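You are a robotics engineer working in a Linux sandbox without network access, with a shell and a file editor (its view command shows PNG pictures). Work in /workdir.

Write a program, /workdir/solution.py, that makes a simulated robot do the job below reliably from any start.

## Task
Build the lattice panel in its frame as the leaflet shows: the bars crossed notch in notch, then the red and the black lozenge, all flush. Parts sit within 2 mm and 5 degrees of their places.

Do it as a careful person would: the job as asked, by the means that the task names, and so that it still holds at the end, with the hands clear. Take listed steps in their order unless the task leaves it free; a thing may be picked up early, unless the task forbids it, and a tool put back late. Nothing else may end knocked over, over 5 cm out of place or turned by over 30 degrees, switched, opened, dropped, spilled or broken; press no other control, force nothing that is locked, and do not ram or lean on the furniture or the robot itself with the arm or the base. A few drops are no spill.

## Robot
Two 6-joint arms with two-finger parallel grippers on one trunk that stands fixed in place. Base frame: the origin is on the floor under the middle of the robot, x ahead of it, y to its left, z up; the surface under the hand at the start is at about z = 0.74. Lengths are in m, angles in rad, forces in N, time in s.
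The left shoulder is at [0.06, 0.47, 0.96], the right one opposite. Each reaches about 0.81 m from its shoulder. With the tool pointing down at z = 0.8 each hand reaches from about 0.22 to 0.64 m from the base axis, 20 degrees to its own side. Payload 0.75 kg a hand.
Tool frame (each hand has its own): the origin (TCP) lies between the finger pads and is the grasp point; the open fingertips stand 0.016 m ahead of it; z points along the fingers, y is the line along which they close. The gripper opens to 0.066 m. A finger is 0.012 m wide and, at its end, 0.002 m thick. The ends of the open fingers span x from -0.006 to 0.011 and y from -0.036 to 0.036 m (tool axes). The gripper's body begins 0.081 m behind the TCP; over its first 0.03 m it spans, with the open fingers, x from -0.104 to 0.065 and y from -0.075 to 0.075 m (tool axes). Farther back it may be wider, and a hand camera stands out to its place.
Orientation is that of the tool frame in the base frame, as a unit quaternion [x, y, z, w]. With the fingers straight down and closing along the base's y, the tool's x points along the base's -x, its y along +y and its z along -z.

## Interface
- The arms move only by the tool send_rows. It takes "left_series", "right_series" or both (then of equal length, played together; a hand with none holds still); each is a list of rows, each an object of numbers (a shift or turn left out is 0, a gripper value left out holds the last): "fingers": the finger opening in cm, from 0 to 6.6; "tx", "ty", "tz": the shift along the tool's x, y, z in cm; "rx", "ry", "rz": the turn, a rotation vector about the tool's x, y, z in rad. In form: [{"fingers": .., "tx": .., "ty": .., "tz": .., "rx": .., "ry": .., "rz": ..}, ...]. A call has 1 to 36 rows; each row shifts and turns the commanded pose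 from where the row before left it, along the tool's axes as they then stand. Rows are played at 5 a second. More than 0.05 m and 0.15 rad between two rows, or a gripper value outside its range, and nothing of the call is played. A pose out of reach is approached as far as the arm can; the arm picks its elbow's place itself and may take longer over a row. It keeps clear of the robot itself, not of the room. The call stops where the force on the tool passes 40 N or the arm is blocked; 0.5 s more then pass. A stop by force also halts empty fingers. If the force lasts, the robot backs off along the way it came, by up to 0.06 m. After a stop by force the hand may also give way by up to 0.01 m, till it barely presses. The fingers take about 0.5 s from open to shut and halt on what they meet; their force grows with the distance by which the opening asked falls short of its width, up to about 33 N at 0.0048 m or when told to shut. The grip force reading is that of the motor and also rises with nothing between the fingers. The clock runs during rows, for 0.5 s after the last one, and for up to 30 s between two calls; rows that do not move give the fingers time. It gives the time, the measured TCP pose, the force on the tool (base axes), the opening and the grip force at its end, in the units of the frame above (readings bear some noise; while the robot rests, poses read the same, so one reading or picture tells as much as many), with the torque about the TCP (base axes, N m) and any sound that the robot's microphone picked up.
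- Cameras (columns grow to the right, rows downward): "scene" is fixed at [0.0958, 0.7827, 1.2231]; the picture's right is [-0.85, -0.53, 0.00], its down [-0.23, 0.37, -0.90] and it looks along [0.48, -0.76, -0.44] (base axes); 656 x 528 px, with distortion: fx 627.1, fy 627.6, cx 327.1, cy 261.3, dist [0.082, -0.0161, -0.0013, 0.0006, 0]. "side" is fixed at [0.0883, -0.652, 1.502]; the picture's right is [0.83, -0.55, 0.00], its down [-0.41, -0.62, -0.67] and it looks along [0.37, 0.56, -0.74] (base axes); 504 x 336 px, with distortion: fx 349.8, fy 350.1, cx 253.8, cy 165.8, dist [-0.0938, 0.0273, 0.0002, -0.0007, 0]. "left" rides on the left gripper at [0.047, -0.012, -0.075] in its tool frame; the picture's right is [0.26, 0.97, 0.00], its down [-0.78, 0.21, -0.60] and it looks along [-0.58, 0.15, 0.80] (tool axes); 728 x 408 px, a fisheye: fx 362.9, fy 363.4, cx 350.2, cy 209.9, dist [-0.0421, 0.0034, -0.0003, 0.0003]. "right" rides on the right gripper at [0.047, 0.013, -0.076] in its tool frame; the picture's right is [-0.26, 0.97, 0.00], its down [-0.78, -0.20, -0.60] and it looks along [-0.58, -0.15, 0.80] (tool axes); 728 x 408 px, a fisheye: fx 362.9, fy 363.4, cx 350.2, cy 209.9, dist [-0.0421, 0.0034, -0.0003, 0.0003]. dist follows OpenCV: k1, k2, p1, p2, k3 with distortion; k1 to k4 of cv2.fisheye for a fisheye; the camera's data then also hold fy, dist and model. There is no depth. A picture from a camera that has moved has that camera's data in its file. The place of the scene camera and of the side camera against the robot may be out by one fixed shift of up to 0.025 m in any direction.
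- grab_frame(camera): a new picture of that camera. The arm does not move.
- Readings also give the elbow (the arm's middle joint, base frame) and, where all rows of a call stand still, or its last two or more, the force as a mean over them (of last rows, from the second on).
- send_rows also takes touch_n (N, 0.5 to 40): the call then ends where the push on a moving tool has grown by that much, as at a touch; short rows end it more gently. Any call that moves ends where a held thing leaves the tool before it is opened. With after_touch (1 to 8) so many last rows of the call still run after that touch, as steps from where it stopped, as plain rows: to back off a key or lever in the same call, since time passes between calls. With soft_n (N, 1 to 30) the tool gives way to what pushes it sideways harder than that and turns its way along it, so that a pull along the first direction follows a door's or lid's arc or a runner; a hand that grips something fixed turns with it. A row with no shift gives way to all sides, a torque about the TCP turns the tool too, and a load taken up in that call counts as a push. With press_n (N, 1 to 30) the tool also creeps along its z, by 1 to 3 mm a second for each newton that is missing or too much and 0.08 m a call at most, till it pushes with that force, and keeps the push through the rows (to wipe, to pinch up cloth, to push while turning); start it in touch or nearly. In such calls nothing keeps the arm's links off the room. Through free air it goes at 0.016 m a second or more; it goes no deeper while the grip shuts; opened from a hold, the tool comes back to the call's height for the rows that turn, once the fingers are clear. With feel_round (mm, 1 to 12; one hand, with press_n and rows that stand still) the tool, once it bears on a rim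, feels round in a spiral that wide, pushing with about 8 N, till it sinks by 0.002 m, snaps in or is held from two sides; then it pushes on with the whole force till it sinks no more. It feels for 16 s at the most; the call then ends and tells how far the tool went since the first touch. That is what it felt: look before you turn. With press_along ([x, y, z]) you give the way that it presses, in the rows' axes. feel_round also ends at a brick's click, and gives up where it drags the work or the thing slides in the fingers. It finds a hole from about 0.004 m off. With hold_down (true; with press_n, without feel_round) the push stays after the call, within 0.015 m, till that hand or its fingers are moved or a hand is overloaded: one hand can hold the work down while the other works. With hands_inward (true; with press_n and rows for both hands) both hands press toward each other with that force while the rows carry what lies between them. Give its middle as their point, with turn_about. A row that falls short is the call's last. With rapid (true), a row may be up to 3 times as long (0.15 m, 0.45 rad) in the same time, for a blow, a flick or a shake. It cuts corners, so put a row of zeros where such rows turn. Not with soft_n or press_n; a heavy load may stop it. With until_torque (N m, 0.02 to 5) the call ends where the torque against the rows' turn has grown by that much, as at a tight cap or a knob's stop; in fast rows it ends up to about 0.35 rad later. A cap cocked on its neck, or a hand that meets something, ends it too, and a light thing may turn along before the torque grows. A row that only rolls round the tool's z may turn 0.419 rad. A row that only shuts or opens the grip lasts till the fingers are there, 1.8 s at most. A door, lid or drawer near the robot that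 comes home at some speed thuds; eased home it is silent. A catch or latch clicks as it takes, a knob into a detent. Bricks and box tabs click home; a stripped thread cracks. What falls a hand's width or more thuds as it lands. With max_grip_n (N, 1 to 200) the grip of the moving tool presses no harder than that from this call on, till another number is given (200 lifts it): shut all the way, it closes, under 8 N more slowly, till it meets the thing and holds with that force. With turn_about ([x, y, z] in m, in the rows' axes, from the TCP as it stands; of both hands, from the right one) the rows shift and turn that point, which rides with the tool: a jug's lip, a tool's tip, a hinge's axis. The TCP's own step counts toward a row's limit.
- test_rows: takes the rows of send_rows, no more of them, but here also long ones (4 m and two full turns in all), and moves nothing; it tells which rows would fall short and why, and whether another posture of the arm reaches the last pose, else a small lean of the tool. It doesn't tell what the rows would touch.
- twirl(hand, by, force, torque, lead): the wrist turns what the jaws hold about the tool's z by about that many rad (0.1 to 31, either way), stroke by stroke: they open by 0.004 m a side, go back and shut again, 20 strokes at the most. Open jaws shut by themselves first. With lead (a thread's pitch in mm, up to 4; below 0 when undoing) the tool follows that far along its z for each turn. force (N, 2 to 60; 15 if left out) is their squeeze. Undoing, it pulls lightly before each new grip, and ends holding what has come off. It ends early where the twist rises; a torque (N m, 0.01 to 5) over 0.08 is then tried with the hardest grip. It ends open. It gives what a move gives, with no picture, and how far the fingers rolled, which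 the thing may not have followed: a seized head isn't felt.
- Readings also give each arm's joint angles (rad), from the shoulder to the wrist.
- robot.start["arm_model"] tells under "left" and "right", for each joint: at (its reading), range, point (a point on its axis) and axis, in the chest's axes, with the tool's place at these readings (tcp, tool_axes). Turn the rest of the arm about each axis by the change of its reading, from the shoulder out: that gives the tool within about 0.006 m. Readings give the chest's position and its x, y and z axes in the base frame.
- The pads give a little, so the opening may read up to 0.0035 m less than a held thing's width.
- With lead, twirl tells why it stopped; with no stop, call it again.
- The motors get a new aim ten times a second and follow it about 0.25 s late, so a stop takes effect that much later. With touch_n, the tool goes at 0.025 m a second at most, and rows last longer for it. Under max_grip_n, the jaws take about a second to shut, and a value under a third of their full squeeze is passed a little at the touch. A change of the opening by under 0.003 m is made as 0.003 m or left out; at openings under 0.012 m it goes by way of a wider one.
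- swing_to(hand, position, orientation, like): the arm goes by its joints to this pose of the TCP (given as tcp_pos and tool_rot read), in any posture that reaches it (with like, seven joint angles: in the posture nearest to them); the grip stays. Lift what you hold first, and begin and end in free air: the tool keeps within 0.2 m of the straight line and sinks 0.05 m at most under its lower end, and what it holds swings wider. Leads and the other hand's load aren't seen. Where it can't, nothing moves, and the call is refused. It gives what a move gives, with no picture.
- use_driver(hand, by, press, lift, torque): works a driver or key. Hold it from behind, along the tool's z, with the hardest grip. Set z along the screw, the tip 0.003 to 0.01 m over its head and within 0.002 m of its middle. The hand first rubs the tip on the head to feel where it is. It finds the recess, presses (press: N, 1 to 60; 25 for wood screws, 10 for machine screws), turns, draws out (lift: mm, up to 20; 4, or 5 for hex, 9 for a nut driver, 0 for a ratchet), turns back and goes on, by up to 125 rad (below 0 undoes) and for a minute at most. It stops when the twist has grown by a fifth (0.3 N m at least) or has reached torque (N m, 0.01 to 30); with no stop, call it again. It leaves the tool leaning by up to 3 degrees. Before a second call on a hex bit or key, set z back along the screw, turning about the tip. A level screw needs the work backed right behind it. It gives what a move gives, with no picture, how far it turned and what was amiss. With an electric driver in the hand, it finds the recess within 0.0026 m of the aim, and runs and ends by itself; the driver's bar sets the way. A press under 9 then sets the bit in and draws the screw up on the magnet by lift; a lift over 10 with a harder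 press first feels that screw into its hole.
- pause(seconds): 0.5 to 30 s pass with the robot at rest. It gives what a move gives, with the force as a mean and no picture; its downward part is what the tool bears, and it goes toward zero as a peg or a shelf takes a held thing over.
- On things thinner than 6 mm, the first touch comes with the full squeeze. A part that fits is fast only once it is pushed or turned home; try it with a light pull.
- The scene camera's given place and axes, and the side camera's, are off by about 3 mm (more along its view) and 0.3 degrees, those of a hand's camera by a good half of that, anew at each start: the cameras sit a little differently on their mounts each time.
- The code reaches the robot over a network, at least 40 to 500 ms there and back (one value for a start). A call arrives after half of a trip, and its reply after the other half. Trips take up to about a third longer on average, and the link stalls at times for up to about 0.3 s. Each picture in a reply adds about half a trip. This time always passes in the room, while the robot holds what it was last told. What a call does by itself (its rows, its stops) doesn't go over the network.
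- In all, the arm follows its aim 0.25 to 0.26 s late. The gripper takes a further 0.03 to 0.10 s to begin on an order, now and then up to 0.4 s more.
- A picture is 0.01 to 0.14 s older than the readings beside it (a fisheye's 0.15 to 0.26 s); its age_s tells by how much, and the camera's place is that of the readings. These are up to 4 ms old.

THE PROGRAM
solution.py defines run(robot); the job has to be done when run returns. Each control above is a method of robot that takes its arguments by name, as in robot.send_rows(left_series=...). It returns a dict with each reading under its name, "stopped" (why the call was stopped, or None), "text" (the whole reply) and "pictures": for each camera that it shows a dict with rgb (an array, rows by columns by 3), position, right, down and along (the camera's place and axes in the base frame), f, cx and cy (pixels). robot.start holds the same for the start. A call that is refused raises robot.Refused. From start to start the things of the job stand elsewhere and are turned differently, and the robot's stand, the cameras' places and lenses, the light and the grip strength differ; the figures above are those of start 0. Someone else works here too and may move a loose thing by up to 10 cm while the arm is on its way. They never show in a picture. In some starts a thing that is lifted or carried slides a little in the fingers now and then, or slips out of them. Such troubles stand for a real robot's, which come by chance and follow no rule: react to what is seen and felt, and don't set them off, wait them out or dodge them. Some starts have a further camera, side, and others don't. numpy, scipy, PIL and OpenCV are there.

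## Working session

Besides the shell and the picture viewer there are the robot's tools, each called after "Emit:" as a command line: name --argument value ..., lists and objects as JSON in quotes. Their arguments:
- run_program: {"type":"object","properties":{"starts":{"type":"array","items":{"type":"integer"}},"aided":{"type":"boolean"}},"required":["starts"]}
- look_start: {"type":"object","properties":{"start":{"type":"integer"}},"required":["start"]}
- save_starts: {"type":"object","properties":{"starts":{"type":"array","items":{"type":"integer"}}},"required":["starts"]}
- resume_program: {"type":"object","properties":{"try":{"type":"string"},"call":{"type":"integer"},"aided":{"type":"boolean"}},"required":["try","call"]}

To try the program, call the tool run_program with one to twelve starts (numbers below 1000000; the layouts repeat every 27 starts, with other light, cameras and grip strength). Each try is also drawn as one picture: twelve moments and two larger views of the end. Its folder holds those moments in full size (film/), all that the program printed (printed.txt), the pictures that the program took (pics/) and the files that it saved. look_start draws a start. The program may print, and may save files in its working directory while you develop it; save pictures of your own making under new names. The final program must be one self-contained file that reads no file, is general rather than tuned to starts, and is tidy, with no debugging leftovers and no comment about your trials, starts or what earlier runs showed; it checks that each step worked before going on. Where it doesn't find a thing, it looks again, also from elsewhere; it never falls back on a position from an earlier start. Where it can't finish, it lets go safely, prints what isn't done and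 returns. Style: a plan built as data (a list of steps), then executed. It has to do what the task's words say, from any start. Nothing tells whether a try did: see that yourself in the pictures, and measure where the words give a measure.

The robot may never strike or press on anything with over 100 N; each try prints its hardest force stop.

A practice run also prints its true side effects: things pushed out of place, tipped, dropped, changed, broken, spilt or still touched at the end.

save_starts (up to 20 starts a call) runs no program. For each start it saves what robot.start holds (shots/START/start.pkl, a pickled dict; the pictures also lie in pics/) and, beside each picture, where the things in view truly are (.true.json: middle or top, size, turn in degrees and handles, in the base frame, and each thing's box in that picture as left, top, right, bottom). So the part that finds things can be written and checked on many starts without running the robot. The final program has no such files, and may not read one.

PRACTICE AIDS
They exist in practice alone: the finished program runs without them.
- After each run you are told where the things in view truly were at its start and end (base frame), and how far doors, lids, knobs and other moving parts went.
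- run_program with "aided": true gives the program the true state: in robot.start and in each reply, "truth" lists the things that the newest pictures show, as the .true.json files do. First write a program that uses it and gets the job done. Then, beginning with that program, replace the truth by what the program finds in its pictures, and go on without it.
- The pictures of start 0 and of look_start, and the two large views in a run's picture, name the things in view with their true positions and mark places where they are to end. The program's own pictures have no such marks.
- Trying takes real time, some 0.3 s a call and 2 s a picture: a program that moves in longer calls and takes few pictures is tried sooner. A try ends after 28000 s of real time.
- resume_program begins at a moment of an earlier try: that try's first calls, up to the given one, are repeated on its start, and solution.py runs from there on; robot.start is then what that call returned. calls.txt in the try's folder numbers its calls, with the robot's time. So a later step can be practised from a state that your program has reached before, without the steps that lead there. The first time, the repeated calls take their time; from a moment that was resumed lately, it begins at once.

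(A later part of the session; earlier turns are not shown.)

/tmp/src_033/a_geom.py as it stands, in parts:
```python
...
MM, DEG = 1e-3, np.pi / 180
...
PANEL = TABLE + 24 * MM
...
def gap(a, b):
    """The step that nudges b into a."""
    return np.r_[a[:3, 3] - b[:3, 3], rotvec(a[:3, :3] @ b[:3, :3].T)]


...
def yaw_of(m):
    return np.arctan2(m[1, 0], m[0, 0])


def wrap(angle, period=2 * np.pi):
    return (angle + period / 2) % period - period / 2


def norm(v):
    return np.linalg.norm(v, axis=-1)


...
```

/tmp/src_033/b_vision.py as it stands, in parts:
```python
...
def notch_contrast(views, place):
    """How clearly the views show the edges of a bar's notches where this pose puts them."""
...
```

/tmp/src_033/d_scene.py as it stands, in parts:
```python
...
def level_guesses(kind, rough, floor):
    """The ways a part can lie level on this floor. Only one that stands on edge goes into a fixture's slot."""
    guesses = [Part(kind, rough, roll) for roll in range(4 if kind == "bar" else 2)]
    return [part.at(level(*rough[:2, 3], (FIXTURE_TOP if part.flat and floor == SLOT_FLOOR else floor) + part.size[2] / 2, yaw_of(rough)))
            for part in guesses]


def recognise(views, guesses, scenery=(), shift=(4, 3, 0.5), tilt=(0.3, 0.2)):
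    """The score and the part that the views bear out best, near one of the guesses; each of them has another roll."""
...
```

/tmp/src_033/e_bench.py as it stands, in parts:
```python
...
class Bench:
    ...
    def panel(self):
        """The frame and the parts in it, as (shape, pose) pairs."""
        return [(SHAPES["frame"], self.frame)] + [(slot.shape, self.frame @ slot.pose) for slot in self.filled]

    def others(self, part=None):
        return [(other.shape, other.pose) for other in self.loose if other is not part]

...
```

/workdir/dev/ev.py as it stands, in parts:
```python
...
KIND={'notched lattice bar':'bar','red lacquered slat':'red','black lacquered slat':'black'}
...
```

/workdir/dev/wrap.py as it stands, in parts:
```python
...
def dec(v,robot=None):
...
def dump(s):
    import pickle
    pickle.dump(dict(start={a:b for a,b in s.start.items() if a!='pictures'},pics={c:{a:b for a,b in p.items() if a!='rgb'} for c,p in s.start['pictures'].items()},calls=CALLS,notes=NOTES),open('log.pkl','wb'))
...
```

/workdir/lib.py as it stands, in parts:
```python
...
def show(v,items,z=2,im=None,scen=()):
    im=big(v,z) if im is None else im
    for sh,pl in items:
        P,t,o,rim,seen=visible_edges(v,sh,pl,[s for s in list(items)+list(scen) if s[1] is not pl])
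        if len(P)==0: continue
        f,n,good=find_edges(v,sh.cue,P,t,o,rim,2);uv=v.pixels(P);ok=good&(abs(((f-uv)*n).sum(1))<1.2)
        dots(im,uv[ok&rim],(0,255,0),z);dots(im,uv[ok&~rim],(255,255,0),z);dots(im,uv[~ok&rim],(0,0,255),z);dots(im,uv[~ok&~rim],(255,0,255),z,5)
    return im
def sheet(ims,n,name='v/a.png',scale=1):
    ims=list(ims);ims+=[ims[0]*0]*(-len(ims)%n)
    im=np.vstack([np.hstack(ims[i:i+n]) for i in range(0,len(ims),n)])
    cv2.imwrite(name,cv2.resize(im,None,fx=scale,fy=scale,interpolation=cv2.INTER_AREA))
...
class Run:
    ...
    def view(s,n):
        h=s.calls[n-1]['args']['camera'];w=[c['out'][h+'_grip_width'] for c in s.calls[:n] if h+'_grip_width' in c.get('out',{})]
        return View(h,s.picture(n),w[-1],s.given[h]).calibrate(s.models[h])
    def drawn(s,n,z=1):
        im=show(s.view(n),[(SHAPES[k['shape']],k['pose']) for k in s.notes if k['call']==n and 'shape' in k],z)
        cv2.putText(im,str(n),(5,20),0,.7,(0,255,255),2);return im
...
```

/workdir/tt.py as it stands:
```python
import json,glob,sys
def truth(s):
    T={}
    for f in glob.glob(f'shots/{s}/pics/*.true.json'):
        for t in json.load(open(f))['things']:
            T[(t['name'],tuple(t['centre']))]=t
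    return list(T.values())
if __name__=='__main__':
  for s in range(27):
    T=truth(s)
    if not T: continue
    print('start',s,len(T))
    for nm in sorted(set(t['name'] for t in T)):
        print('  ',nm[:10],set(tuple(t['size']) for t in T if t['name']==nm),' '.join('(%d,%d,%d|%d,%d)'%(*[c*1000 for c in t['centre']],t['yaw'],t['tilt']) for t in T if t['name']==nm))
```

```bash
cd /workdir && ./r dev/l1.py 035_start1025 108 330 | cut -c1-200
```

```text
112 0s frame sup 0.77 seen 0.00 [-0.5 -0.2 -0.   0.   0.1  0. ]
112 0s slot sup [75. 72. 72.] seen 0.00 ends [-0.1 -0. ]
112 0s step == fit upper bar 1
112 0s pick left bar (615 337 756|179) tip [12.  0. -6.] lean 0 cost 5.9 open 23
114 0s loose sup 0.87 score 0.00 [-0.7 -1.1 -0.4  0.1  0.1  0. ] (2, 2)
116 204s reach [-1.2  0.2  1.   0.1  0.1 -0.2]
116 204s eased {'bearing': 0.9, 'at': np.float64(0.9787684776892958), 'short': np.float64(0.9787684776892958), 'flat': False}
119 0s held sup 1.00 tries [100. 100.] [-0.   0.  -0.6 -0.3 -0.4  0.1]
119 0s set_down left(336 4 774|-85)
121 0s held sup 0.81 tries [81. 81.] [ 0.  -0.1 -0.2 -0.1  0.1 -0. ]
126 218s left [-0.1 -0.7 -0.8  0.3 -0.2 -0.4]
127 219s pick right bar (336 4 774|-86) tip [12.  0. -6.] lean -15 cost 0.3 open 18
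130 0s loose sup 0.57 score 0.00 [ 8.2  4.   0.4 -0.  -0.1 -0. ] (2, 0)
130 0s trouble == a bar is not where it was
166 0s frame sup 0.76 seen 0.00 [ 6.1 -0.2  0.1  0.  -0.1 -2. ]
171 0s frame sup 0.71 seen 0.00 [ 0.2  0.9  0.3  0.  -0.   0.1]
171 0s trace {'kind': 'bar'}
182 0s strays {}
182 0s traced {'shape': 'bar', 'support': np.float64(0.5036670108930629), 'roll': 2}
182 0s still {'kind': 'bar', 'score': np.float64(0.636520597009852), 'step': array([0., 0., 0., 0., 0., 0.])}
182 0s still {'kind': 'bar', 'score': np.float64(0.6730629473732894), 'step': array([-0.,  0., -0.,  0.,  0.,  0.])}
182 0s still {'kind': 'red', 'score': np.float64(0.7996330386124291), 'step': array([ 0.,  0., -0., -0.,  0.,  0.])}
182 0s still {'kind': 'red', 'score': np.float64(0.8023623835056198), 'step': array([ 0., -0., -0.,  0.,  0.,  0.])}
182 0s still {'kind': 'red', 'score': np.float64(0.8291287637191657), 'step': array([ 0., -0., -0., -0., -0., -0.])}
182 0s still {'kind': 'red', 'score': np.float64(0.8391552243260637), 'step': array([ 0., -0.,  0., -0., -0.,  0.])}
182 0s still {'kind': 'black', 'score': np.float64(0.6740158975815597), 'step': array([ 0., -0., -0.,  0., -0.,  0.])}
182 0s still {'kind': 'black', 'score': np.float64(0.6970097703444975), 'step': array([ 0., -0., -0., -0., -0., -0.])}
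182 0s still {'kind': 'black', 'score': np.float64(0.7475365264562789), 'step': array([-0., -0., -0., -0., -0.,  0.])}
182 0s still {'kind': 'black', 'score': np.float64(0.7461646582162947), 'step': array([ 0.,  0.,  0., -0.,  0., -0.])}
182 0s still {'kind': 'black', 'score': np.float64(0.6655791869663733), 'step': array([-0.,  0., -0., -0.,  0., -0.])}
182 0s still {'kind': 'black', 'score': np.float64(0.6087108456220764), 'step': array([ 0., -0.,  0., -0.,  0.,  0.])}
182 0s still {'kind': 'black', 'score': np.float64(0.68014964673592), 'step': array([-0.,  0.,  0., -0.,  0.,  0.])}
182 0s still {'kind': 'black', 'score': np.float64(0.7164217160440032), 'step': array([ 0., -0., -0., -0.,  0.,  0.])}
182 0s stock bar2(335 5 774|93) bar2(614 303 756|179) bar2(614 269 756|179) red0(521 -551 749|162) red0(413 -436 749|129) red0(424 -224 749|26) red0(735 -282 749|69) bla0(713 -389 749|114) bla0(391 -3
182 0s step == fit upper bar 1
182 0s pick right bar (335 5 774|93) tip [-12.  -0.  -6.] lean 15 cost 0.3 open 18
185 0s loose sup 0.47 score 0.00 [ 3.5  1.   0.2  0.1 -0.  -2.2] (2, 2)
187 349s reach [-0.5  0.3 -0.7  0.1 -0.   0.1]
187 349s eased {'bearing': 1.4, 'at': np.float64(-0.6781848333357043), 'short': np.float64(-0.6781848333357043), 'flat': False}
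190 0s held sup 0.49 tries [49. 49.] [ 0.2 -0.1 -0.6 -0.3 -0.   0.1]
190 0s insert right slot 3 cost 0.0 lean 15
192 0s held sup 0.97 tries [97. 97.] [-0.2 -0.  -0.4 -0.3  0.1  0.2]
192 0s frame sup 0.76 seen 0.00 [-0.6  0.5 -0.3  0.1  0.   0.2]
194 360s height [-0.9 -0.7 22.2  0.1  0.4 -0.3]
195 362s height [ 1.3  1.6 18.5  0.4 -0.4  0.3]
197 364s height [ 1.1  0.9 26.   0.2 -0.2 -0.3]
198 366s height [-0.4 -0.  12.9 -0.  -0.1 -0. ]
199 368s height [ 0.9  0.9  8.7  0.2 -0.3  0.1]
200 371s stirred {'at': array([-0., -0.,  0., -0.,  0., -0.])}
201 372s height [-2.8 -0.2 -0.  -0.2  0.3 -0.3]
206 0s frame sup 0.72 seen 0.00 [-3.2 -2.  -0.5  0.   0.1 -0.6]
206 0s slot sup [67. 64. 64.] seen 0.00 ends [1. 0.]
206 0s step == fit upper bar 2
206 0s pick left bar (614 303 756|179) tip [12.  0. -6.] lean -15 cost 0.3 open 23
209 0s loose sup 0.81 score 0.00 [ 3.2 -0.7 -6.4  0.1  0.   0. ] (2, 2)
209 0s pick left bar (618 302 749|179) tip [12.  0. -6.] lean -15 cost 0.3 open 23
211 0s loose sup 0.84 score 0.00 [ 0.   0.2  0.   0.   0.  -0. ] (2, 2)
213 395s reach [-0.6  0.9  1.6  0.2  0.1  0.2]
213 395s eased {'bearing': 1.7, 'at': np.float64(1.591345257669241), 'short': np.float64(1.591345257669241), 'flat': False}
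216 0s held sup 0.96 tries [96. 96.] [-0.   0.7  1.3 -1.1 -0.3  0.1]
216 0s insert left slot 4 cost 0.5 lean 14
218 0s held sup 1.00 tries [100. 100.] [ 0.   0.6  1.  -0.9  0.1  0. ]
218 0s frame sup 0.79 seen 0.00 [ 0.9 -0.6 -0.  -0.  -0.  -0.1]
220 406s height [-0.2 -0.4 23.6 -0.   0.1  0.1]
221 408s height [-0.3  0.5 14.3 -0.2 -0.2  0.1]
222 410s height [ 0.4 -0.2 10.2 -0.4 -0.   0. ]
223 412s stirred {'at': array([ 0.,  0.,  0., -0.,  0.,  0.])}
224 415s stirred {'at': array([ 0.,  0.,  0., -0.,  0.,  0.])}
226 418s insert left slot 4 cost 0.6 lean 14
228 0s held sup 0.92 tries [77. 77.] [ 0.1  0.2  1.2  0.1  0.9 -0.3]
228 0s frame sup 0.79 seen 0.00 [-0.1  1.6 -0.  -0.   0.1 -0.1]
229 423s height [-0.7  0.5 23.5 -0.   0.1  0.1]
230 425s height [ 0.3  0.1 15.2 -0.2 -0.2 -0.1]
231 427s height [ 1.2 -0.6 11.3 -0.4 -0.2 -0. ]
232 429s stirred {'at': array([-0.,  0.,  0., -0.,  0., -0.])}
233 432s stirred {'at': array([-0.,  0.,  0., -0.,  0., -0.])}
235 435s insert left slot 4 cost 0.4 lean 15
237 0s held sup 1.00 tries [100. 100.] [ 0.   0.3  0.2 -0.5  0.2 -0. ]
237 0s frame sup 0.80 seen 0.00 [-0.1  0.6  0.   0.   0.1 -0. ]
238 440s height [-0.   1.1 26.7 -0.4  0.2 -0.1]
239 442s height [-1.9  0.2 13.6 -0.1  0.1 -0.2]
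240 443s height [-0.3 -0.6 11.  -0.1 -0.   0. ]
241 446s stirred {'at': array([-0., -0.,  0., -0., -0.,  0.])}
242 449s stirred {'at': array([ 0.,  0.,  0., -0., -0.,  0.])}
244 452s set_down left(442 300 750|-75)
246 0s held sup 0.80 tries [80. 80.] [ 0.2  0.4 -0.1 -0.5  1.  -0.3]
251 464s left [ 0.  -0.6  0.  -0.   0.  -1.2]
252 466s pick left bar (614 269 756|179) tip [12.  0. -6.] lean -14 cost 0.3 open 23
254 0s loose sup 0.80 score 0.00 [ 3.2 -1.5 -6.1 -0.   0.1 -0. ] (2, 2)
254 0s pick left bar (617 267 749|179) tip [12.  0. -6.] lean -15 cost 0.3 open 23
256 0s loose sup 0.73 score 0.00 [ 0.1 -0.   0.  -0.  -0.  -0. ] (2, 2)
258 477s reach [-0.8 -0.5  0.3 -0.   0.1  0. ]
258 477s eased {'bearing': 2.1, 'at': np.float64(0.2719716999945998), 'short': np.float64(0.2719716999945998), 'flat': False}
261 0s held sup 1.00 tries [51. 51.] [-0.1  0.7  2.4 -0.9 -0.5  0.2]
261 0s insert left slot 4 cost 1.0 lean 14
263 0s held sup 1.00 tries [100. 100.] [-0.1  0.5  0.8 -0.8  0.3 -0. ]
263 0s frame sup 0.81 seen 0.00 [-0.3  0.4  0.  -0.   0.  -0.1]
265 488s height [-0.5  0.5 23.5  0.   0.1 -0.1]
266 490s height [-0.6  1.3 15.5 -0.1 -0.2 -0.1]
267 492s height [ 0.8 -0.3 10.3 -0.4 -0.3  0.1]
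268 495s stirred {'at': array([-0.,  0.,  0., -0.,  0.,  0.])}
269 498s stirred {'at': array([-0., -0.,  0., -0.,  0.,  0.])}
271 500s insert left slot 4 cost 0.9 lean 14
273 0s held sup 0.80 tries [80. 80.] [ 0.3  0.5  0.2 -0.7  1.  -0.3]
273 0s frame sup 0.80 seen 0.00 [ 0.8 -0.6  0.   0.   0.1  0. ]
275 506s height [-0.3  2.4 21.9  0.1  0.2  0. ]
276 508s height [-1.1  0.6 13.  -0.1  0.  -0. ]
277 509s height [ 0.1 -0.  10.  -0.2 -0.2  0.1]
278 512s stirred {'at': array([-0.,  0.,  0.,  0.,  0.,  0.])}
279 515s stirred {'at': array([-0.,  0.,  0., -0.,  0.,  0.])}
281 518s insert left slot 4 cost 0.6 lean 15
283 0s held sup 0.83 tries [83. 83.] [-0.1  0.6  0.4 -1.   0.5 -0.2]
283 0s frame sup 0.80 seen 0.00 [-0.7  1.4  0.1  0.1  0.1 -0. ]
284 522s height [ 0.   0.3 25.6 -0.1  0.3  0.1]
285 524s height [-2.3  0.8 12.4  0.3  0.3 -0.2]
286 526s height [-0.8 -0.   9.9  0.  -0.2  0.1]
287 528s stirred {'at': array([-0.,  0.,  0., -0., -0., -0.])}
288 531s stirred {'at': array([ 0.,  0.,  0., -0., -0., -0.])}
290 534s set_down left(618 220 750|-75)
292 0s held sup 1.00 tries [73. 73.] [ 0.7  0.5  0.6 -0.5  3.2  0.1]
297 547s left [ 0.4 -0.   2.4  0.4  0.9 -0.7]
298 549s pick left bar (618 219 750|-75) tip [-12.  -0.  -6.] lean 15 cost 0.3 open 23
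300 0s loose sup 0.59 score 0.00 [-0.2  4.3 -0.  -0.1  0.2  0.2] (2, 2)
302 556s reach [-0.6 -2.  -2.7 -0.6  0.6 -0.2]
302 556s eased {'bearing': 2.7, 'at': np.float64(-2.7111670748168892), 'short': np.float64(-2.7111670748168892), 'flat': False}
305 0s held sup 0.98 tries [98. 98.] [-0.1  0.4  0.7 -0.4 -1.1  0.4]
305 0s insert left slot 4 cost 0.2 lean 13
307 0s held sup 0.96 tries [96. 96.] [-0.   0.3  0.1 -0.5 -0.3  0.1]
307 0s frame sup 0.80 seen 0.00 [ 0.2  0.8  0.2  0.   0.  -0.1]
308 567s height [ 0.1 -0.3 24.5  0.1 -0.1 -0.3]
309 569s height [-0.8  0.3 12.5  0.1  0.2 -0. ]
310 571s height [ 0.1 -0.5  8.  -0.2 -0.1  0. ]
311 572s height [-0.1 -0.2  0.3 -0.1 -0.1 -0. ]
316 0s frame sup 0.75 seen 0.00 [ 1.   0.2  0.5 -0.   0.  -0. ]
316 0s slot sup [65. 62. 62.] seen 0.00 ends [ 0.8 -0.1]
316 0s step == fit upper bar 3
316 0s pick left bar (441 299 750|-76) tip [-12.  -0.  -6.] lean 15 cost 0.3 open 23
318 0s loose sup 0.69 score 0.00 [-0.5  3.9 -0.1 -0.1  0.   0.5] (2, 2)
320 588s reach [-0.5 -1.8 -2.4 -0.5  0.3 -0.2]
320 588s eased {'bearing': 4.2, 'at': np.float64(-2.4148214069252827), 'short': np.float64(-2.4148214069252827), 'flat': False}
323 0s held sup 1.00 tries [67. 67.] [ 0.1  0.  -1.8 -0.1  1.1 -0.3]
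323 0s insert left slot 5 cost 0.0 lean 15
325 0s held sup 0.89 tries [89. 89.] [-0.1  0.1 -0.4 -0.3  0.6 -0.3]
325 0s frame sup 0.80 seen 0.00 [-0.2 -0.5 -0.3 -0.   0.1  0.1]
326 601s height [-0.8  0.1 24.7 -0.2 -0.1  0.1]
327 603s height [-0.2  0.4 13.4 -0.3 -0.2 -0.1]
328 604s height [ 0.   0.4  5.3 -0.1 -0.  -0.1]
329 606s height [-0.   0.2  0.3  0.2 -0.  -0.2]
```

```bash
cd /workdir && cat lib.py | head -80; cat dev/q8.py
```

```text
import glob,pickle,time,json,sys,os
for _f in sorted(glob.glob('/workdir/src/[a-y]_*.py')): exec(compile(open(_f).read(),_f,'exec'))
from tt import truth
np.set_printoptions(precision=2,suppress=True,linewidth=170)
def oldviews(path): return [View(l['h'],l['pic'],l['r']) for l in pickle.load(open(path,'rb')) if 'pic' in l]
def big(v,z=2): return cv2.resize(v.rgb[...,::-1],None,fx=z,fy=z,interpolation=cv2.INTER_CUBIC)
def dots(im,uv,col,z=2,r=8):
    for u in uv:
        if abs(u).max()<2000: cv2.circle(im,(int((u[0]+.5)*z*8-4),int((u[1]+.5)*z*8-4)),r,col,-1,cv2.LINE_AA,3)
    return im
def show(v,items,z=2,im=None,scen=()):
    im=big(v,z) if im is None else im
    for sh,pl in items:
        P,t,o,rim,seen=visible_edges(v,sh,pl,[s for s in list(items)+list(scen) if s[1] is not pl])
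        if len(P)==0: continue
        f,n,good=find_edges(v,sh.cue,P,t,o,rim,2);uv=v.pixels(P);ok=good&(abs(((f-uv)*n).sum(1))<1.2)
        dots(im,uv[ok&rim],(0,255,0),z);dots(im,uv[ok&~rim],(255,255,0),z);dots(im,uv[~ok&rim],(0,0,255),z);dots(im,uv[~ok&~rim],(255,0,255),z,5)
    return im
def sheet(ims,n,name='v/a.png',scale=1):
    ims=list(ims);ims+=[ims[0]*0]*(-len(ims)%n)
    im=np.vstack([np.hstack(ims[i:i+n]) for i in range(0,len(ims),n)])
    cv2.imwrite(name,cv2.resize(im,None,fx=scale,fy=scale,interpolation=cv2.INTER_AREA))
def note(*a,**k): pass
class Run:
    def __init__(s,pat,base=None):
        s.dir=sorted(glob.glob(f'/workdir/runs/{pat}'))[-1];d=pickle.load(open(s.dir+'/log.pkl','rb'));s.__dict__.update(d)
        if base: b=Run(base);s.given,s.models=b.given,b.models
        else:
            s.given={h:inverse(read_pose(s.start,h))@camera_pose(s.pics[h]) for h in HANDS}
            c=[n for n in s.notes if n['tag']=='cal'];s.models={h:ArmModel(**c[-1]['models'][h]) if c else ArmModel(h,s.given[h]) for h in HANDS}
        s.shots=[i+1 for i,c in enumerate(s.calls) if c['name']=='grab_frame']
        s.files=sorted([f for f in glob.glob(s.dir+'/pics/*.png') if '/000_' not in f],key=lambda f:int(os.path.basename(f).split('_')[0]))
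        if base: s.files=s.files[-len(s.shots):]
    def picture(s,n):
        c=s.calls[n-1];h=c['args']['camera'];return dict(c['pics'][h],rgb=cv2.imread(s.files[s.shots.index(n)])[...,::-1].copy())
    def view(s,n):
        h=s.calls[n-1]['args']['camera'];w=[c['out'][h+'_grip_width'] for c in s.calls[:n] if h+'_grip_width' in c.get('out',{})]
        return View(h,s.picture(n),w[-1],s.given[h]).calibrate(s.models[h])
    def drawn(s,n,z=1):
        im=show(s.view(n),[(SHAPES[k['shape']],k['pose']) for k in s.notes if k['call']==n and 'shape' in k],z)
        cv2.putText(im,str(n),(5,20),0,.7,(0,255,255),2);return im
def surveyed(s):
    "views, models, frame of a recorded survey"
    if os.path.exists(f'/workdir/runs/007_start{s}') and not glob.glob(f'/workdir/runs/0[1-9][2-9]_start{s}'):
        L=[l for l in pickle.load(open(f'/workdir/runs/007_start{s}/log.pkl','rb')) if 'pic' in l]
        M,F=pickle.load(open(f'/workdir/v/cal{s}.pkl','rb'))
        V=[View(l['h'],l['pic'],.066,inverse(read_pose(l['r'],l['h']))@camera_pose(l['pic'])) for l in L]
        return [v.calibrate(M[v.hand]) for v in V],M,F
    for d in sorted(glob.glob(f'/workdir/runs/*_start{s}'))[::-1]:
        if os.path.exists(d+'/log.pkl') and any(n['tag']=='cal' for n in pickle.load(open(d+'/log.pkl','rb'))['notes']): break
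    R=Run(os.path.basename(d));c=[n for n in R.notes if n['tag']=='cal'][0]
    return [R.view(n) for n in R.shots if n<=c['call']],R.models,c['frame']
from ev import *
# around each real trouble: the pick, the readings and the truth
ims=[]
for run in sys.argv[1:]:
    R=Run(run)
    for t in [k for k in R.notes if k['tag']=='trouble' and 'injected' not in k['text'] and 'no such' not in k['text'] and 'rail' not in k['text']]:
        p=[k for k in R.notes if k['tag']=='pick' and k['call']<t['call']][-1];h=p['hand']
        L=[k for k in R.notes if k['tag']=='loose' and p['call']<k['call']<=t['call']]
        print(run,t['call'],t['text'][:40],'| pick',p['call'],h,(p['place'][:3,3]*1000).round(),round(yaw_of(p['place'])/DEG),'tip',(carry(p['grip'],TIP)*1000).round(1),'lean',round(np.degrees(np.arctan2(p['grip'][0,2],-p['grip'][2,2]))),'twist %.0f'%np.degrees(np.arccos(min(1,abs(p['grip'][1,1])))),'cost %.1f open %.0f'%(p['cost'],p['opening']*1000))
        if L and t['call']-p['call']<16:
            l=L[-1];print('   loose',(l['pose'][:3,3]*1000).round(1),round(yaw_of(l['pose'])/DEG),l['roll'],round(l['support'],2),'truth',[(x['centre'],x['yaw'],x['tilt']) for x in R.calls[l['call']-1]['out'].get('truth',[]) if norm(np.array(x['centre'])-l['pose'][:3,3])<.03])
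            print('   ',[(R.calls[n]['out'][h+'_wrist_force'][2],round(R.calls[n]['out'][h+'_grip_width']*1000,1)) for n in range(l['call'],t['call']) if h+'_grip_width' in R.calls[n]['out']],[round(k['miss'][2]*1000,1) for k in R.notes if k['tag']=='reach' and l['call']<k['call']<=t['call']])
            im=R.drawn(l['call']);cv2.putText(im,run[4:],(80,20),0,.7,(0,255,255),2);ims.append(im[:,100:620])
sheet(ims,4,scale=.85)
```

```bash
cd /workdir && cat > dev/q9.py <<'EOF'
from ev import *
# rail relays: the look that follows, against the truth
out=[]
for d in sorted(glob.glob('runs/02[7-9]*')+glob.glob('runs/03*')):
    if not os.path.exists(d+'/log.pkl'): continue
    R=Run(os.path.basename(d))
    for n in R.notes:
        if n['tag']=='set_down' and n['spot'][2,3]>PANEL:
            L=[k for k in R.notes if k['tag']=='loose' and k['call']>n['call']]
            if not L: continue
            l=L[0]
            if norm(l['pose'][:2,3]-n['spot'][:2,3])>.04: continue
            T=[x for x in R.calls[l['call']-1]['out'].get('truth',[]) if x['name'] in KIND and norm(np.array(x['centre'])-l['pose'][:3,3])<.03]
            tr=[k['text'] for k in R.notes if k['tag']=='trouble' and l['call']<=k['call']<l['call']+10]
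            print(d[5:],int(d.split('start')[1])%27,l['shape'],l['call'],(n['spot'][:3,3]*1000).round(),round(yaw_of(n['spot'])/DEG),'sup %.2f'%l['support'],l['roll'],(l['step'][:3]*1000).round(1),round(l['step'][5]/DEG,1),'err',[((l['pose'][:3,3]-x['centre'])*1000).round(1) for x in T],tr)
            out.append((d[5:],l['call']))
pickle.dump(out,open('v/rails.pkl','wb'))
EOF
./r dev/q9.py
```

```text
027_start100 19 red 195 [287. -49. 774.] 96 sup 0.78 (0, 0) [-0.2  0.3 -0.2] 0.2 err [array([-4.2,  4. ,  0.3])] []
027_start100 19 black 286 [290. -53. 774.] 97 sup 0.62 (0, 0) [ 0.1 -1.2  0.1] 0.1 err [array([-3.5,  3.1,  0.6])] []
027_start100 19 black 322 [289. -54. 774.] 97 sup 0.60 (0, 0) [-0.  -0.3 -0.2] -0.6 err [] []
027_start102 21 red 203 [303. -80. 774.] -9 sup 0.77 (0, 0) [-0.2 -1.8  0. ] -0.6 err [array([ 1.3, -4.5,  0.5])] []
027_start102 21 black 306 [304. -81. 774.] -9 sup 0.69 (0, 0) [-0.3 -1.8 -0. ] -0.7 err [] []
027_start108 0 red 183 [290. -60. 774.] 93 sup 0.69 (0, 0) [ 0.5 -3.3  0. ] -0.5 err [array([ 2. , -2.1,  0.5])] []
027_start108 0 black 274 [292. -81. 774.] 93 sup 0.61 (0, 0) [ 0.7 -3.8  0.2] -0.6 err [array([ 2.4, -2.7,  0.7])] []
027_start108 0 black 310 [291. -60. 774.] 93 sup 0.60 (0, 0) [ 0.3 -3.3  0.1] -0.7 err [array([ 2.2, -2.1,  0.6])] []
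027_start119 11 red 172 [350. -40. 774.] 93 sup 0.71 (0, 0) [-0.8 -1.9 -0.4] -0.7 err [array([ 5. , -5.5,  0.1])] []
027_start119 11 red 207 [350. -19. 774.] 93 sup 0.70 (0, 0) [-0.7 -1.9 -0.2] -0.4 err [array([ 5. , -5.1,  0.3])] []
027_start119 11 black 282 [350. -40. 774.] 93 sup 0.69 (0, 0) [-0.  -3.1 -0.4] -0.6 err [array([ 5.5, -5.8,  0.1])] []
027_start119 11 black 317 [349. -18. 774.] 93 sup 0.63 (0, 0) [-1.3 -1.7 -0.4] -0.4 err [array([ 4.7, -4.7,  0.1])] []
027_start119 11 black 431 [347. -41. 774.] 92 sup 0.68 (0, 0) [-0.9 -1.5 -0. ] -0.5 err [array([ 4.8, -5.3,  0.5])] []
027_start121 13 red 171 [300. -48. 774.] 96 sup 0.68 (0, 0) [ 0.5  1.1 -0. ] -0.1 err [array([ 2.2, -2.8,  0.5])] []
027_start121 13 black 263 [299. -71. 774.] 96 sup 0.61 (0, 0) [-0.1  0.6 -0.4] -0.7 err [array([ 1.2, -3.6,  0.1])] []
027_start121 13 black 298 [298. -69. 774.] 95 sup 0.64 (0, 0) [ 1.  -0.5 -0.6] -0.6 err [array([ 2.6, -4. , -0.1])] []
027_start123 15 red 185 [304. -56. 774.] -1 sup 0.72 (0, 0) [-0.1 -2.7 -0.5] -0.6 err [array([-5.1,  1.8,  0. ])] []
027_start95 14 black 312 [279.  73. 774.] 86 sup 0.66 (0, 0) [-0.1 -2.  -0.4] -0.2 err [array([-0.6, -3.1,  0.1])] []
027_start97 16 red 199 [287. -78. 774.] 97 sup 0.72 (0, 0) [-0.8  2.3 -0.1] -0.2 err [array([3.3, 0.8, 0.4])] []
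027_start99 18 red 222 [312. -82. 774.] -4 sup 0.74 (0, 0) [-2.8  3.1 -0.4] 0.4 err [array([-1.5,  1.5,  0.1])] []
027_start99 18 black 335 [311. -81. 774.] -4 sup 0.73 (0, 0) [-1.   2.6 -0.2] -0.3 err [array([0.2, 0.6, 0.3])] []Traceback (most recent call last):
  File "/workdir/dev/q9.py", line 6, in <module>
    R=Run(os.path.basename(d))
  File "/workdir/lib.py", line 29, in __init__
    s.given={h:inverse(read_pose(s.start,h))@camera_pose(s.pics[h]) for h in HANDS}
                                                         ~~~~~~^^^
KeyError: 'left'
```

```bash
cd /workdir && cat dev/wrap.py | head -90; cat > dev/q10.py <<'EOF'
from ev import *
# close looks that changed a part's height
for d in sorted(glob.glob('runs/02[7-9]*')+glob.glob('runs/03*')):
    if not os.path.exists(d+'/log.pkl'): continue
    R=Run(os.path.basename(d))
    S=[n['call'] for n in R.notes if n['tag']=='stock']
    for l in R.notes:
        if l['tag']=='loose' and abs(l['step'][2])>.004 and l['roll'][0]%2==l['roll'][1]%2:
            T=[x for x in R.calls[l['call']-1]['out'].get('truth',[]) if x['name'] in KIND and norm(np.array(x['centre'])-l['pose'][:3,3])<.02]
            print(d[5:],l['shape'],l['call'],'surveys',sum(s<l['call'] for s in S),(l['step'][:3]*1000).round(1),'err',[((l['pose'][:3,3]-x['centre'])*1000).round(1) for x in T])
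EOF
./r dev/q10.py
```

```text
NOTES=[];CALLS=[];BENCH=[]
_init=Bench.__init__
def _i(s,*a): _init(s,*a);BENCH.append(s)
Bench.__init__=_i
def enc(v):
    if isinstance(v,Part): return ('slot',SLOTS.index(v)) if v in SLOTS else ('part',v.kind,v.place,v.roll,v.traced)
    if isinstance(v,ArmModel): return ('model',dict(vars(v)))
    if isinstance(v,Arm): return ('arm',{k:enc(x) for k,x in vars(v).items() if k!='robot'})
    if isinstance(v,list): return [enc(x) for x in v]
    if isinstance(v,dict): return {k:enc(x) for k,x in v.items()}
    return v.copy() if isinstance(v,np.ndarray) else v
def dec(v,robot=None):
    if isinstance(v,tuple) and v and isinstance(v[0],str):
        if v[0]=='slot': return SLOTS[v[1]]
        if v[0]=='part': return Part(*v[1:])
        if v[0]=='model': return ArmModel(**v[1])
        if v[0]=='arm':
            a=Arm.__new__(Arm);a.__dict__.update(dec(v[1]));a.robot=robot;return a
    if isinstance(v,list): return [dec(x,robot) for x in v]
    if isinstance(v,dict): return {k:dec(x,robot) for k,x in v.items()}
    return v
def restore(state,robot):
    import base64,pickle
    b=Bench({});b.__dict__.update(dec(pickle.loads(base64.b64decode(state)),robot));return b
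def note(tag,**k):
    if BENCH and tag in('step','pick','insert','set_down','trouble','drag','stock','slide','trace'): k['state']=enc(vars(BENCH[-1]))
    NOTES.append(dict(tag=tag,call=len(CALLS),**k))
class Recorder:
    def __init__(s,robot): s.r=robot;s.start=robot.start;s.Refused=robot.Refused
    def __getattr__(s,name):
        def f(**k):
            try: out=getattr(s.r,name)(**k)
            except s.Refused as e:
                CALLS.append(dict(name=name,args=k,refused=str(e)));raise
            CALLS.append(dict(name=name,args=k,out={a:b for a,b in out.items() if a!='pictures'},pics={c:{a:b for a,b in p.items() if a!='rgb'} for c,p in (out.get('pictures') or {}).items()}))
            if len(CALLS)%100==0: dump(s)
            return out
        return f
def dump(s):
    import pickle
    pickle.dump(dict(start={a:b for a,b in s.start.items() if a!='pictures'},pics={c:{a:b for a,b in p.items() if a!='rgb'} for c,p in s.start['pictures'].items()},calls=CALLS,notes=NOTES),open('log.pkl','wb'))
_run=run
def run(robot):
    import time,traceback;t=time.time();r=Recorder(robot)
    try: _run(r)
    except Exception: print(traceback.format_exc()[-900:])
    dump(r);print('real %.0f cpu %.0f calls %d'%(time.time()-t,time.process_time(),len(CALLS)))Traceback (most recent call last):
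  File "/workdir/dev/q10.py", line 5, in <module>
    R=Run(os.path.basename(d))
  File "/workdir/lib.py", line 29, in __init__
    s.given={h:inverse(read_pose(s.start,h))@camera_pose(s.pics[h]) for h in HANDS}
                                                         ~~~~~~^^^
KeyError: 'left'
```

```bash
cd /workdir && sed -i "s#glob.glob('runs/02\[7-9\]\*')#glob.glob('runs/02[79]*')#" dev/q9.py dev/q10.py && sed -i "s/if not L: continue/if not L or n['spot'] is None: continue/" dev/q9.py && ./r dev/q9.py > /tmp/q9.txt; grep -c . /tmp/q9.txt; grep -E " bar |\['" /tmp/q9.txt; echo; ./r dev/q10.py
```

```text
108
029_start137 2 bar 143 [380.  83. 774.] 2 sup 0.80 (2, 2) [ 1.3 -0.4 -0.2] 0.1 err [array([ 6.2, -4.6, -0.2])] []
029_start158 23 bar 165 [371.  59. 774.] 2 sup 0.79 (2, 2) [ 0.5 -0.2 -0.2] 0.0 err [array([-2. , -1.6, -0.2])] []
029_start161 26 bar 148 [327.  -5. 774.] -87 sup 0.80 (2, 2) [ 1.1  2.  -0.1] 0.1 err [array([ 3.2,  0.4, -0.1])] []
030_start177 15 red 188 [300. -55. 774.] -1 sup 0.73 (0, 0) [-1.1 -2.1 -0.4] -0.3 err [array([-5.4,  1.4,  0.1])] ['injected drop']
030_start189 0 black 451 [287. -81. 774.] 92 sup 0.57 (0, 0) [-0.1 -3.8  0.2] -0.9 err [array([ 2.2, -3.5,  0.7])] ['injected drop']
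031_start203 14 red 242 [282.  73. 774.] 85 sup 0.73 (0, 0) [ 0.9 -2.  -0.1] 0.2 err [array([ 0.3, -3.2,  0.4])] ['injected drop']
031_start215 26 bar 244 [336.  -3. 774.] -86 sup 0.82 (2, 2) [ 2.3  2.2 -0.2] -0.2 err [array([ 3.3,  1.8, -0.2])] ['injected drop']
031_start215 26 bar 335 [335.  -2. 774.] 94 sup 0.74 (2, 2) [2.3 1.9 0.1] -0.0 err [array([3.8, 1.4, 0.1])] []
031_start223 7 bar 375 [312.  -7. 774.] -92 sup 0.85 (2, 2) [ 4.2  6.1 -0.7] 0.4 err [array([-0.4, -2.5, -0.7])] []
032_start245 2 bar 145 [371.  89. 774.] 1 sup 0.68 (2, 2) [21.2 -0.1  0.1] -0.1 err [array([26.5, -3.2,  0.1])] []
033_start266 23 bar 131 [380.  58. 774.] 1 sup 0.88 (2, 2) [-0.7 -0.2 -0. ] -0.1 err [array([-2. , -0.5, -0. ])] []
035_start1025 26 bar 130 [337.   5. 774.] -86 sup 0.57 (2, 0) [8.2 4.  0.4] -0.0 err [array([10.2,  5. ,  0.4])] ['a bar is not where it was']
035_start269 26 bar 139 [337.   5. 774.] -86 sup 0.54 (2, 0) [ 8.5  1.7 -0.1] -0.3 err [array([11.1,  1.3, -0.1])] ['a bar is not where it was']
035_start272 2 bar 144 [378.  84. 774.] 1 sup 0.83 (2, 2) [ 0.5 -0.2 -0.2] -0.1 err [array([ 5.4, -3.4, -0.2])] []

029_start158 bar 58 surveys 1 [ 7.6 -0.1 -5.5] err [array([ 4.3, -0. , -5.5])]
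029_start158 bar 82 surveys 1 [ 5.2  1.  -5.1] err [array([ 1.7, -0.5, -5.4])]
029_start158 bar 203 surveys 1 [ 1.3 -0.4 -6.1] err [array([-1.9, -0.7, -6.1])]
030_start169 bar 78 surveys 1 [ 3.8  3.8 -5.7] err [array([ 3.1, -1.3, -5.8])]
030_start169 bar 80 surveys 1 [-2.5 -0.5  5.7] err [array([ 0.6, -1.9, -0.1])]
030_start169 bar 98 surveys 1 [ 5.3  3.3 -5.4] err [array([ 4.3, -2.7, -5.6])]
030_start169 bar 100 surveys 1 [-4.2  0.7  5.5] err [array([ 0.2, -2. , -0.1])]
030_start169 bar 160 surveys 2 [ 6.7  3.1 -5.7] err [array([ 6.2,  0.1, -5.8])]
030_start169 bar 162 surveys 2 [ 2.3  2.7 -6.8] err [array([ 1.7, -2.9, -6. ])]
030_start169 bar 259 surveys 3 [ 2.   2.7 -6.8] err [array([ 2.3, -2.5, -6.1])]
030_start169 bar 341 surveys 4 [ 1.8  0.6 -6.1] err [array([ 2.6, -2.8, -6.1])]
031_start215 bar 354 surveys 3 [ 5.3 -0.5 -6.1] err [array([ 5.6,  1.6, -5.9])]
031_start215 bar 373 surveys 3 [ 4.9  1.8 -6.1] err [array([ 6.3,  1.8, -6.1])]
031_start223 bar 196 surveys 2 [ 3.3  1.2 -6.1] err [array([ 2.5, -2.9, -6.1])]
031_start223 bar 279 surveys 3 [ 2.2  1.9 -6.4] err [array([ 2.3, -3.4, -6. ])]
031_start226 bar 208 surveys 2 [-0.8  0.1 -5.9] err [array([10.2, -8.5, -6. ])]
031_start226 bar 226 surveys 2 [-0.8  0.3 -6. ] err [array([ 8.9, -8.5, -6.1])]
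035_start1025 bar 209 surveys 2 [ 3.2 -0.7 -6.4] err [array([ 5. ,  1.4, -6.2])]
035_start1025 bar 254 surveys 2 [ 3.2 -1.5 -6.1] err [array([ 4.4,  1.9, -6.1])]
035_start269 bar 213 surveys 2 [ 4.7 -1.4 -6.2] err [array([ 6.9,  2.1, -6.1])]
035_start269 bar 276 surveys 2 [ 3.3 -0.9 -6.2] err [array([ 5.5,  1.3, -6.2])]
```

```bash
cd /workdir && cat > dev/q11.py <<'EOF'
from ev import *
exec(open('dev/wrap.py').read().split('class Recorder')[0].split("BENCH.append(s)\nBench.__init__=_i")[1].split('def note')[0])
def state(R,call):
    n=[k for k in R.notes if 'state' in k and k['call']<call][-1];b=Bench({});b.__dict__.update(dec(n['state']));return b,n
if __name__=='__main__':
  ims=[]
  for run,call in [('035_start1025',130),('035_start269',139),('032_start245',145),('035_start1025',185)]:
    R=Run(run);b,n=state(R,call);v=R.view(call)
    print(run,[np.round(k['scores'],2) for k in R.notes if k['tag']=='options' and k['call']==call])
    part=min(b.loose,key=lambda p:norm(p.place[:3,3]-n['place'][:3,3]))
    scen=b.panel()+b.others(part)
    for g in level_guesses('bar',part.place,PANEL):
        s,p=recognise([v],[g],scen);print('  roll',g.roll,round(s,2),(gap(p.place,part.place)[:3]*1000).round(1),round(notch_contrast([v],p.pose),1))
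        if g.roll==part.roll: ims.append(show(v,[(p.shape,p.pose)],2,scen=scen)[:,400:1100])
    ims.append(R.drawn(call,2)[:,400:1100])
  sheet(ims,4,scale=.6)
EOF
./r dev/q11.py
```

```text
035_start1025 [array([0.57, 0.44, 0.6 , 0.49]), array([0.39, 0.46, 0.47, 0.5 ])]
  roll 0 0.57 [8.2 4.  0.4] 37.5
  roll 1 0.44 [-1.1 -3.1 -6.2] 11.9
  roll 2 0.6 [ 8.4  3.7 -0. ] 17.2
  roll 3 0.49 [-1.  -3.  -6.3] 17.4
035_start269 [array([0.54, 0.37, 0.64, 0.47]), array([0.5 , 0.44, 0.63, 0.47])]
  roll 0 0.54 [ 8.5  1.7 -0.1] 29.7
  roll 1 0.37 [-1.5 -2.9 -6.1] 8.7
  roll 2 0.64 [0.7 2.7 0. ] 13.4
  roll 3 0.47 [-1.5 -1.9 -6. ] 11.3
032_start245 [array([0.43, 0.39, 0.59, 0.45]), array([0.56, 0.37, 0.68, 0.44])]
  roll 0 0.43 [ 3.5 -0.9 -0.1] 6.9
  roll 1 0.39 [-10.   -7.1  -6.2] 69.2
  roll 2 0.59 [ 2.7 -0.4  0. ] 35.0
  roll 3 0.45 [-0.5  1.6 -6.4] 13.1
035_start1025 [array([0.47])]
  roll 0 0.52 [ 7.2  3.7 -0.9] 30.6
  roll 1 0.42 [-1.9  0.5 -7. ] 18.7
  roll 2 0.54 [-1.2  1.1 -0.1] 42.8
  roll 3 0.41 [-2.1 -5.1 -7.3] 13.5
```

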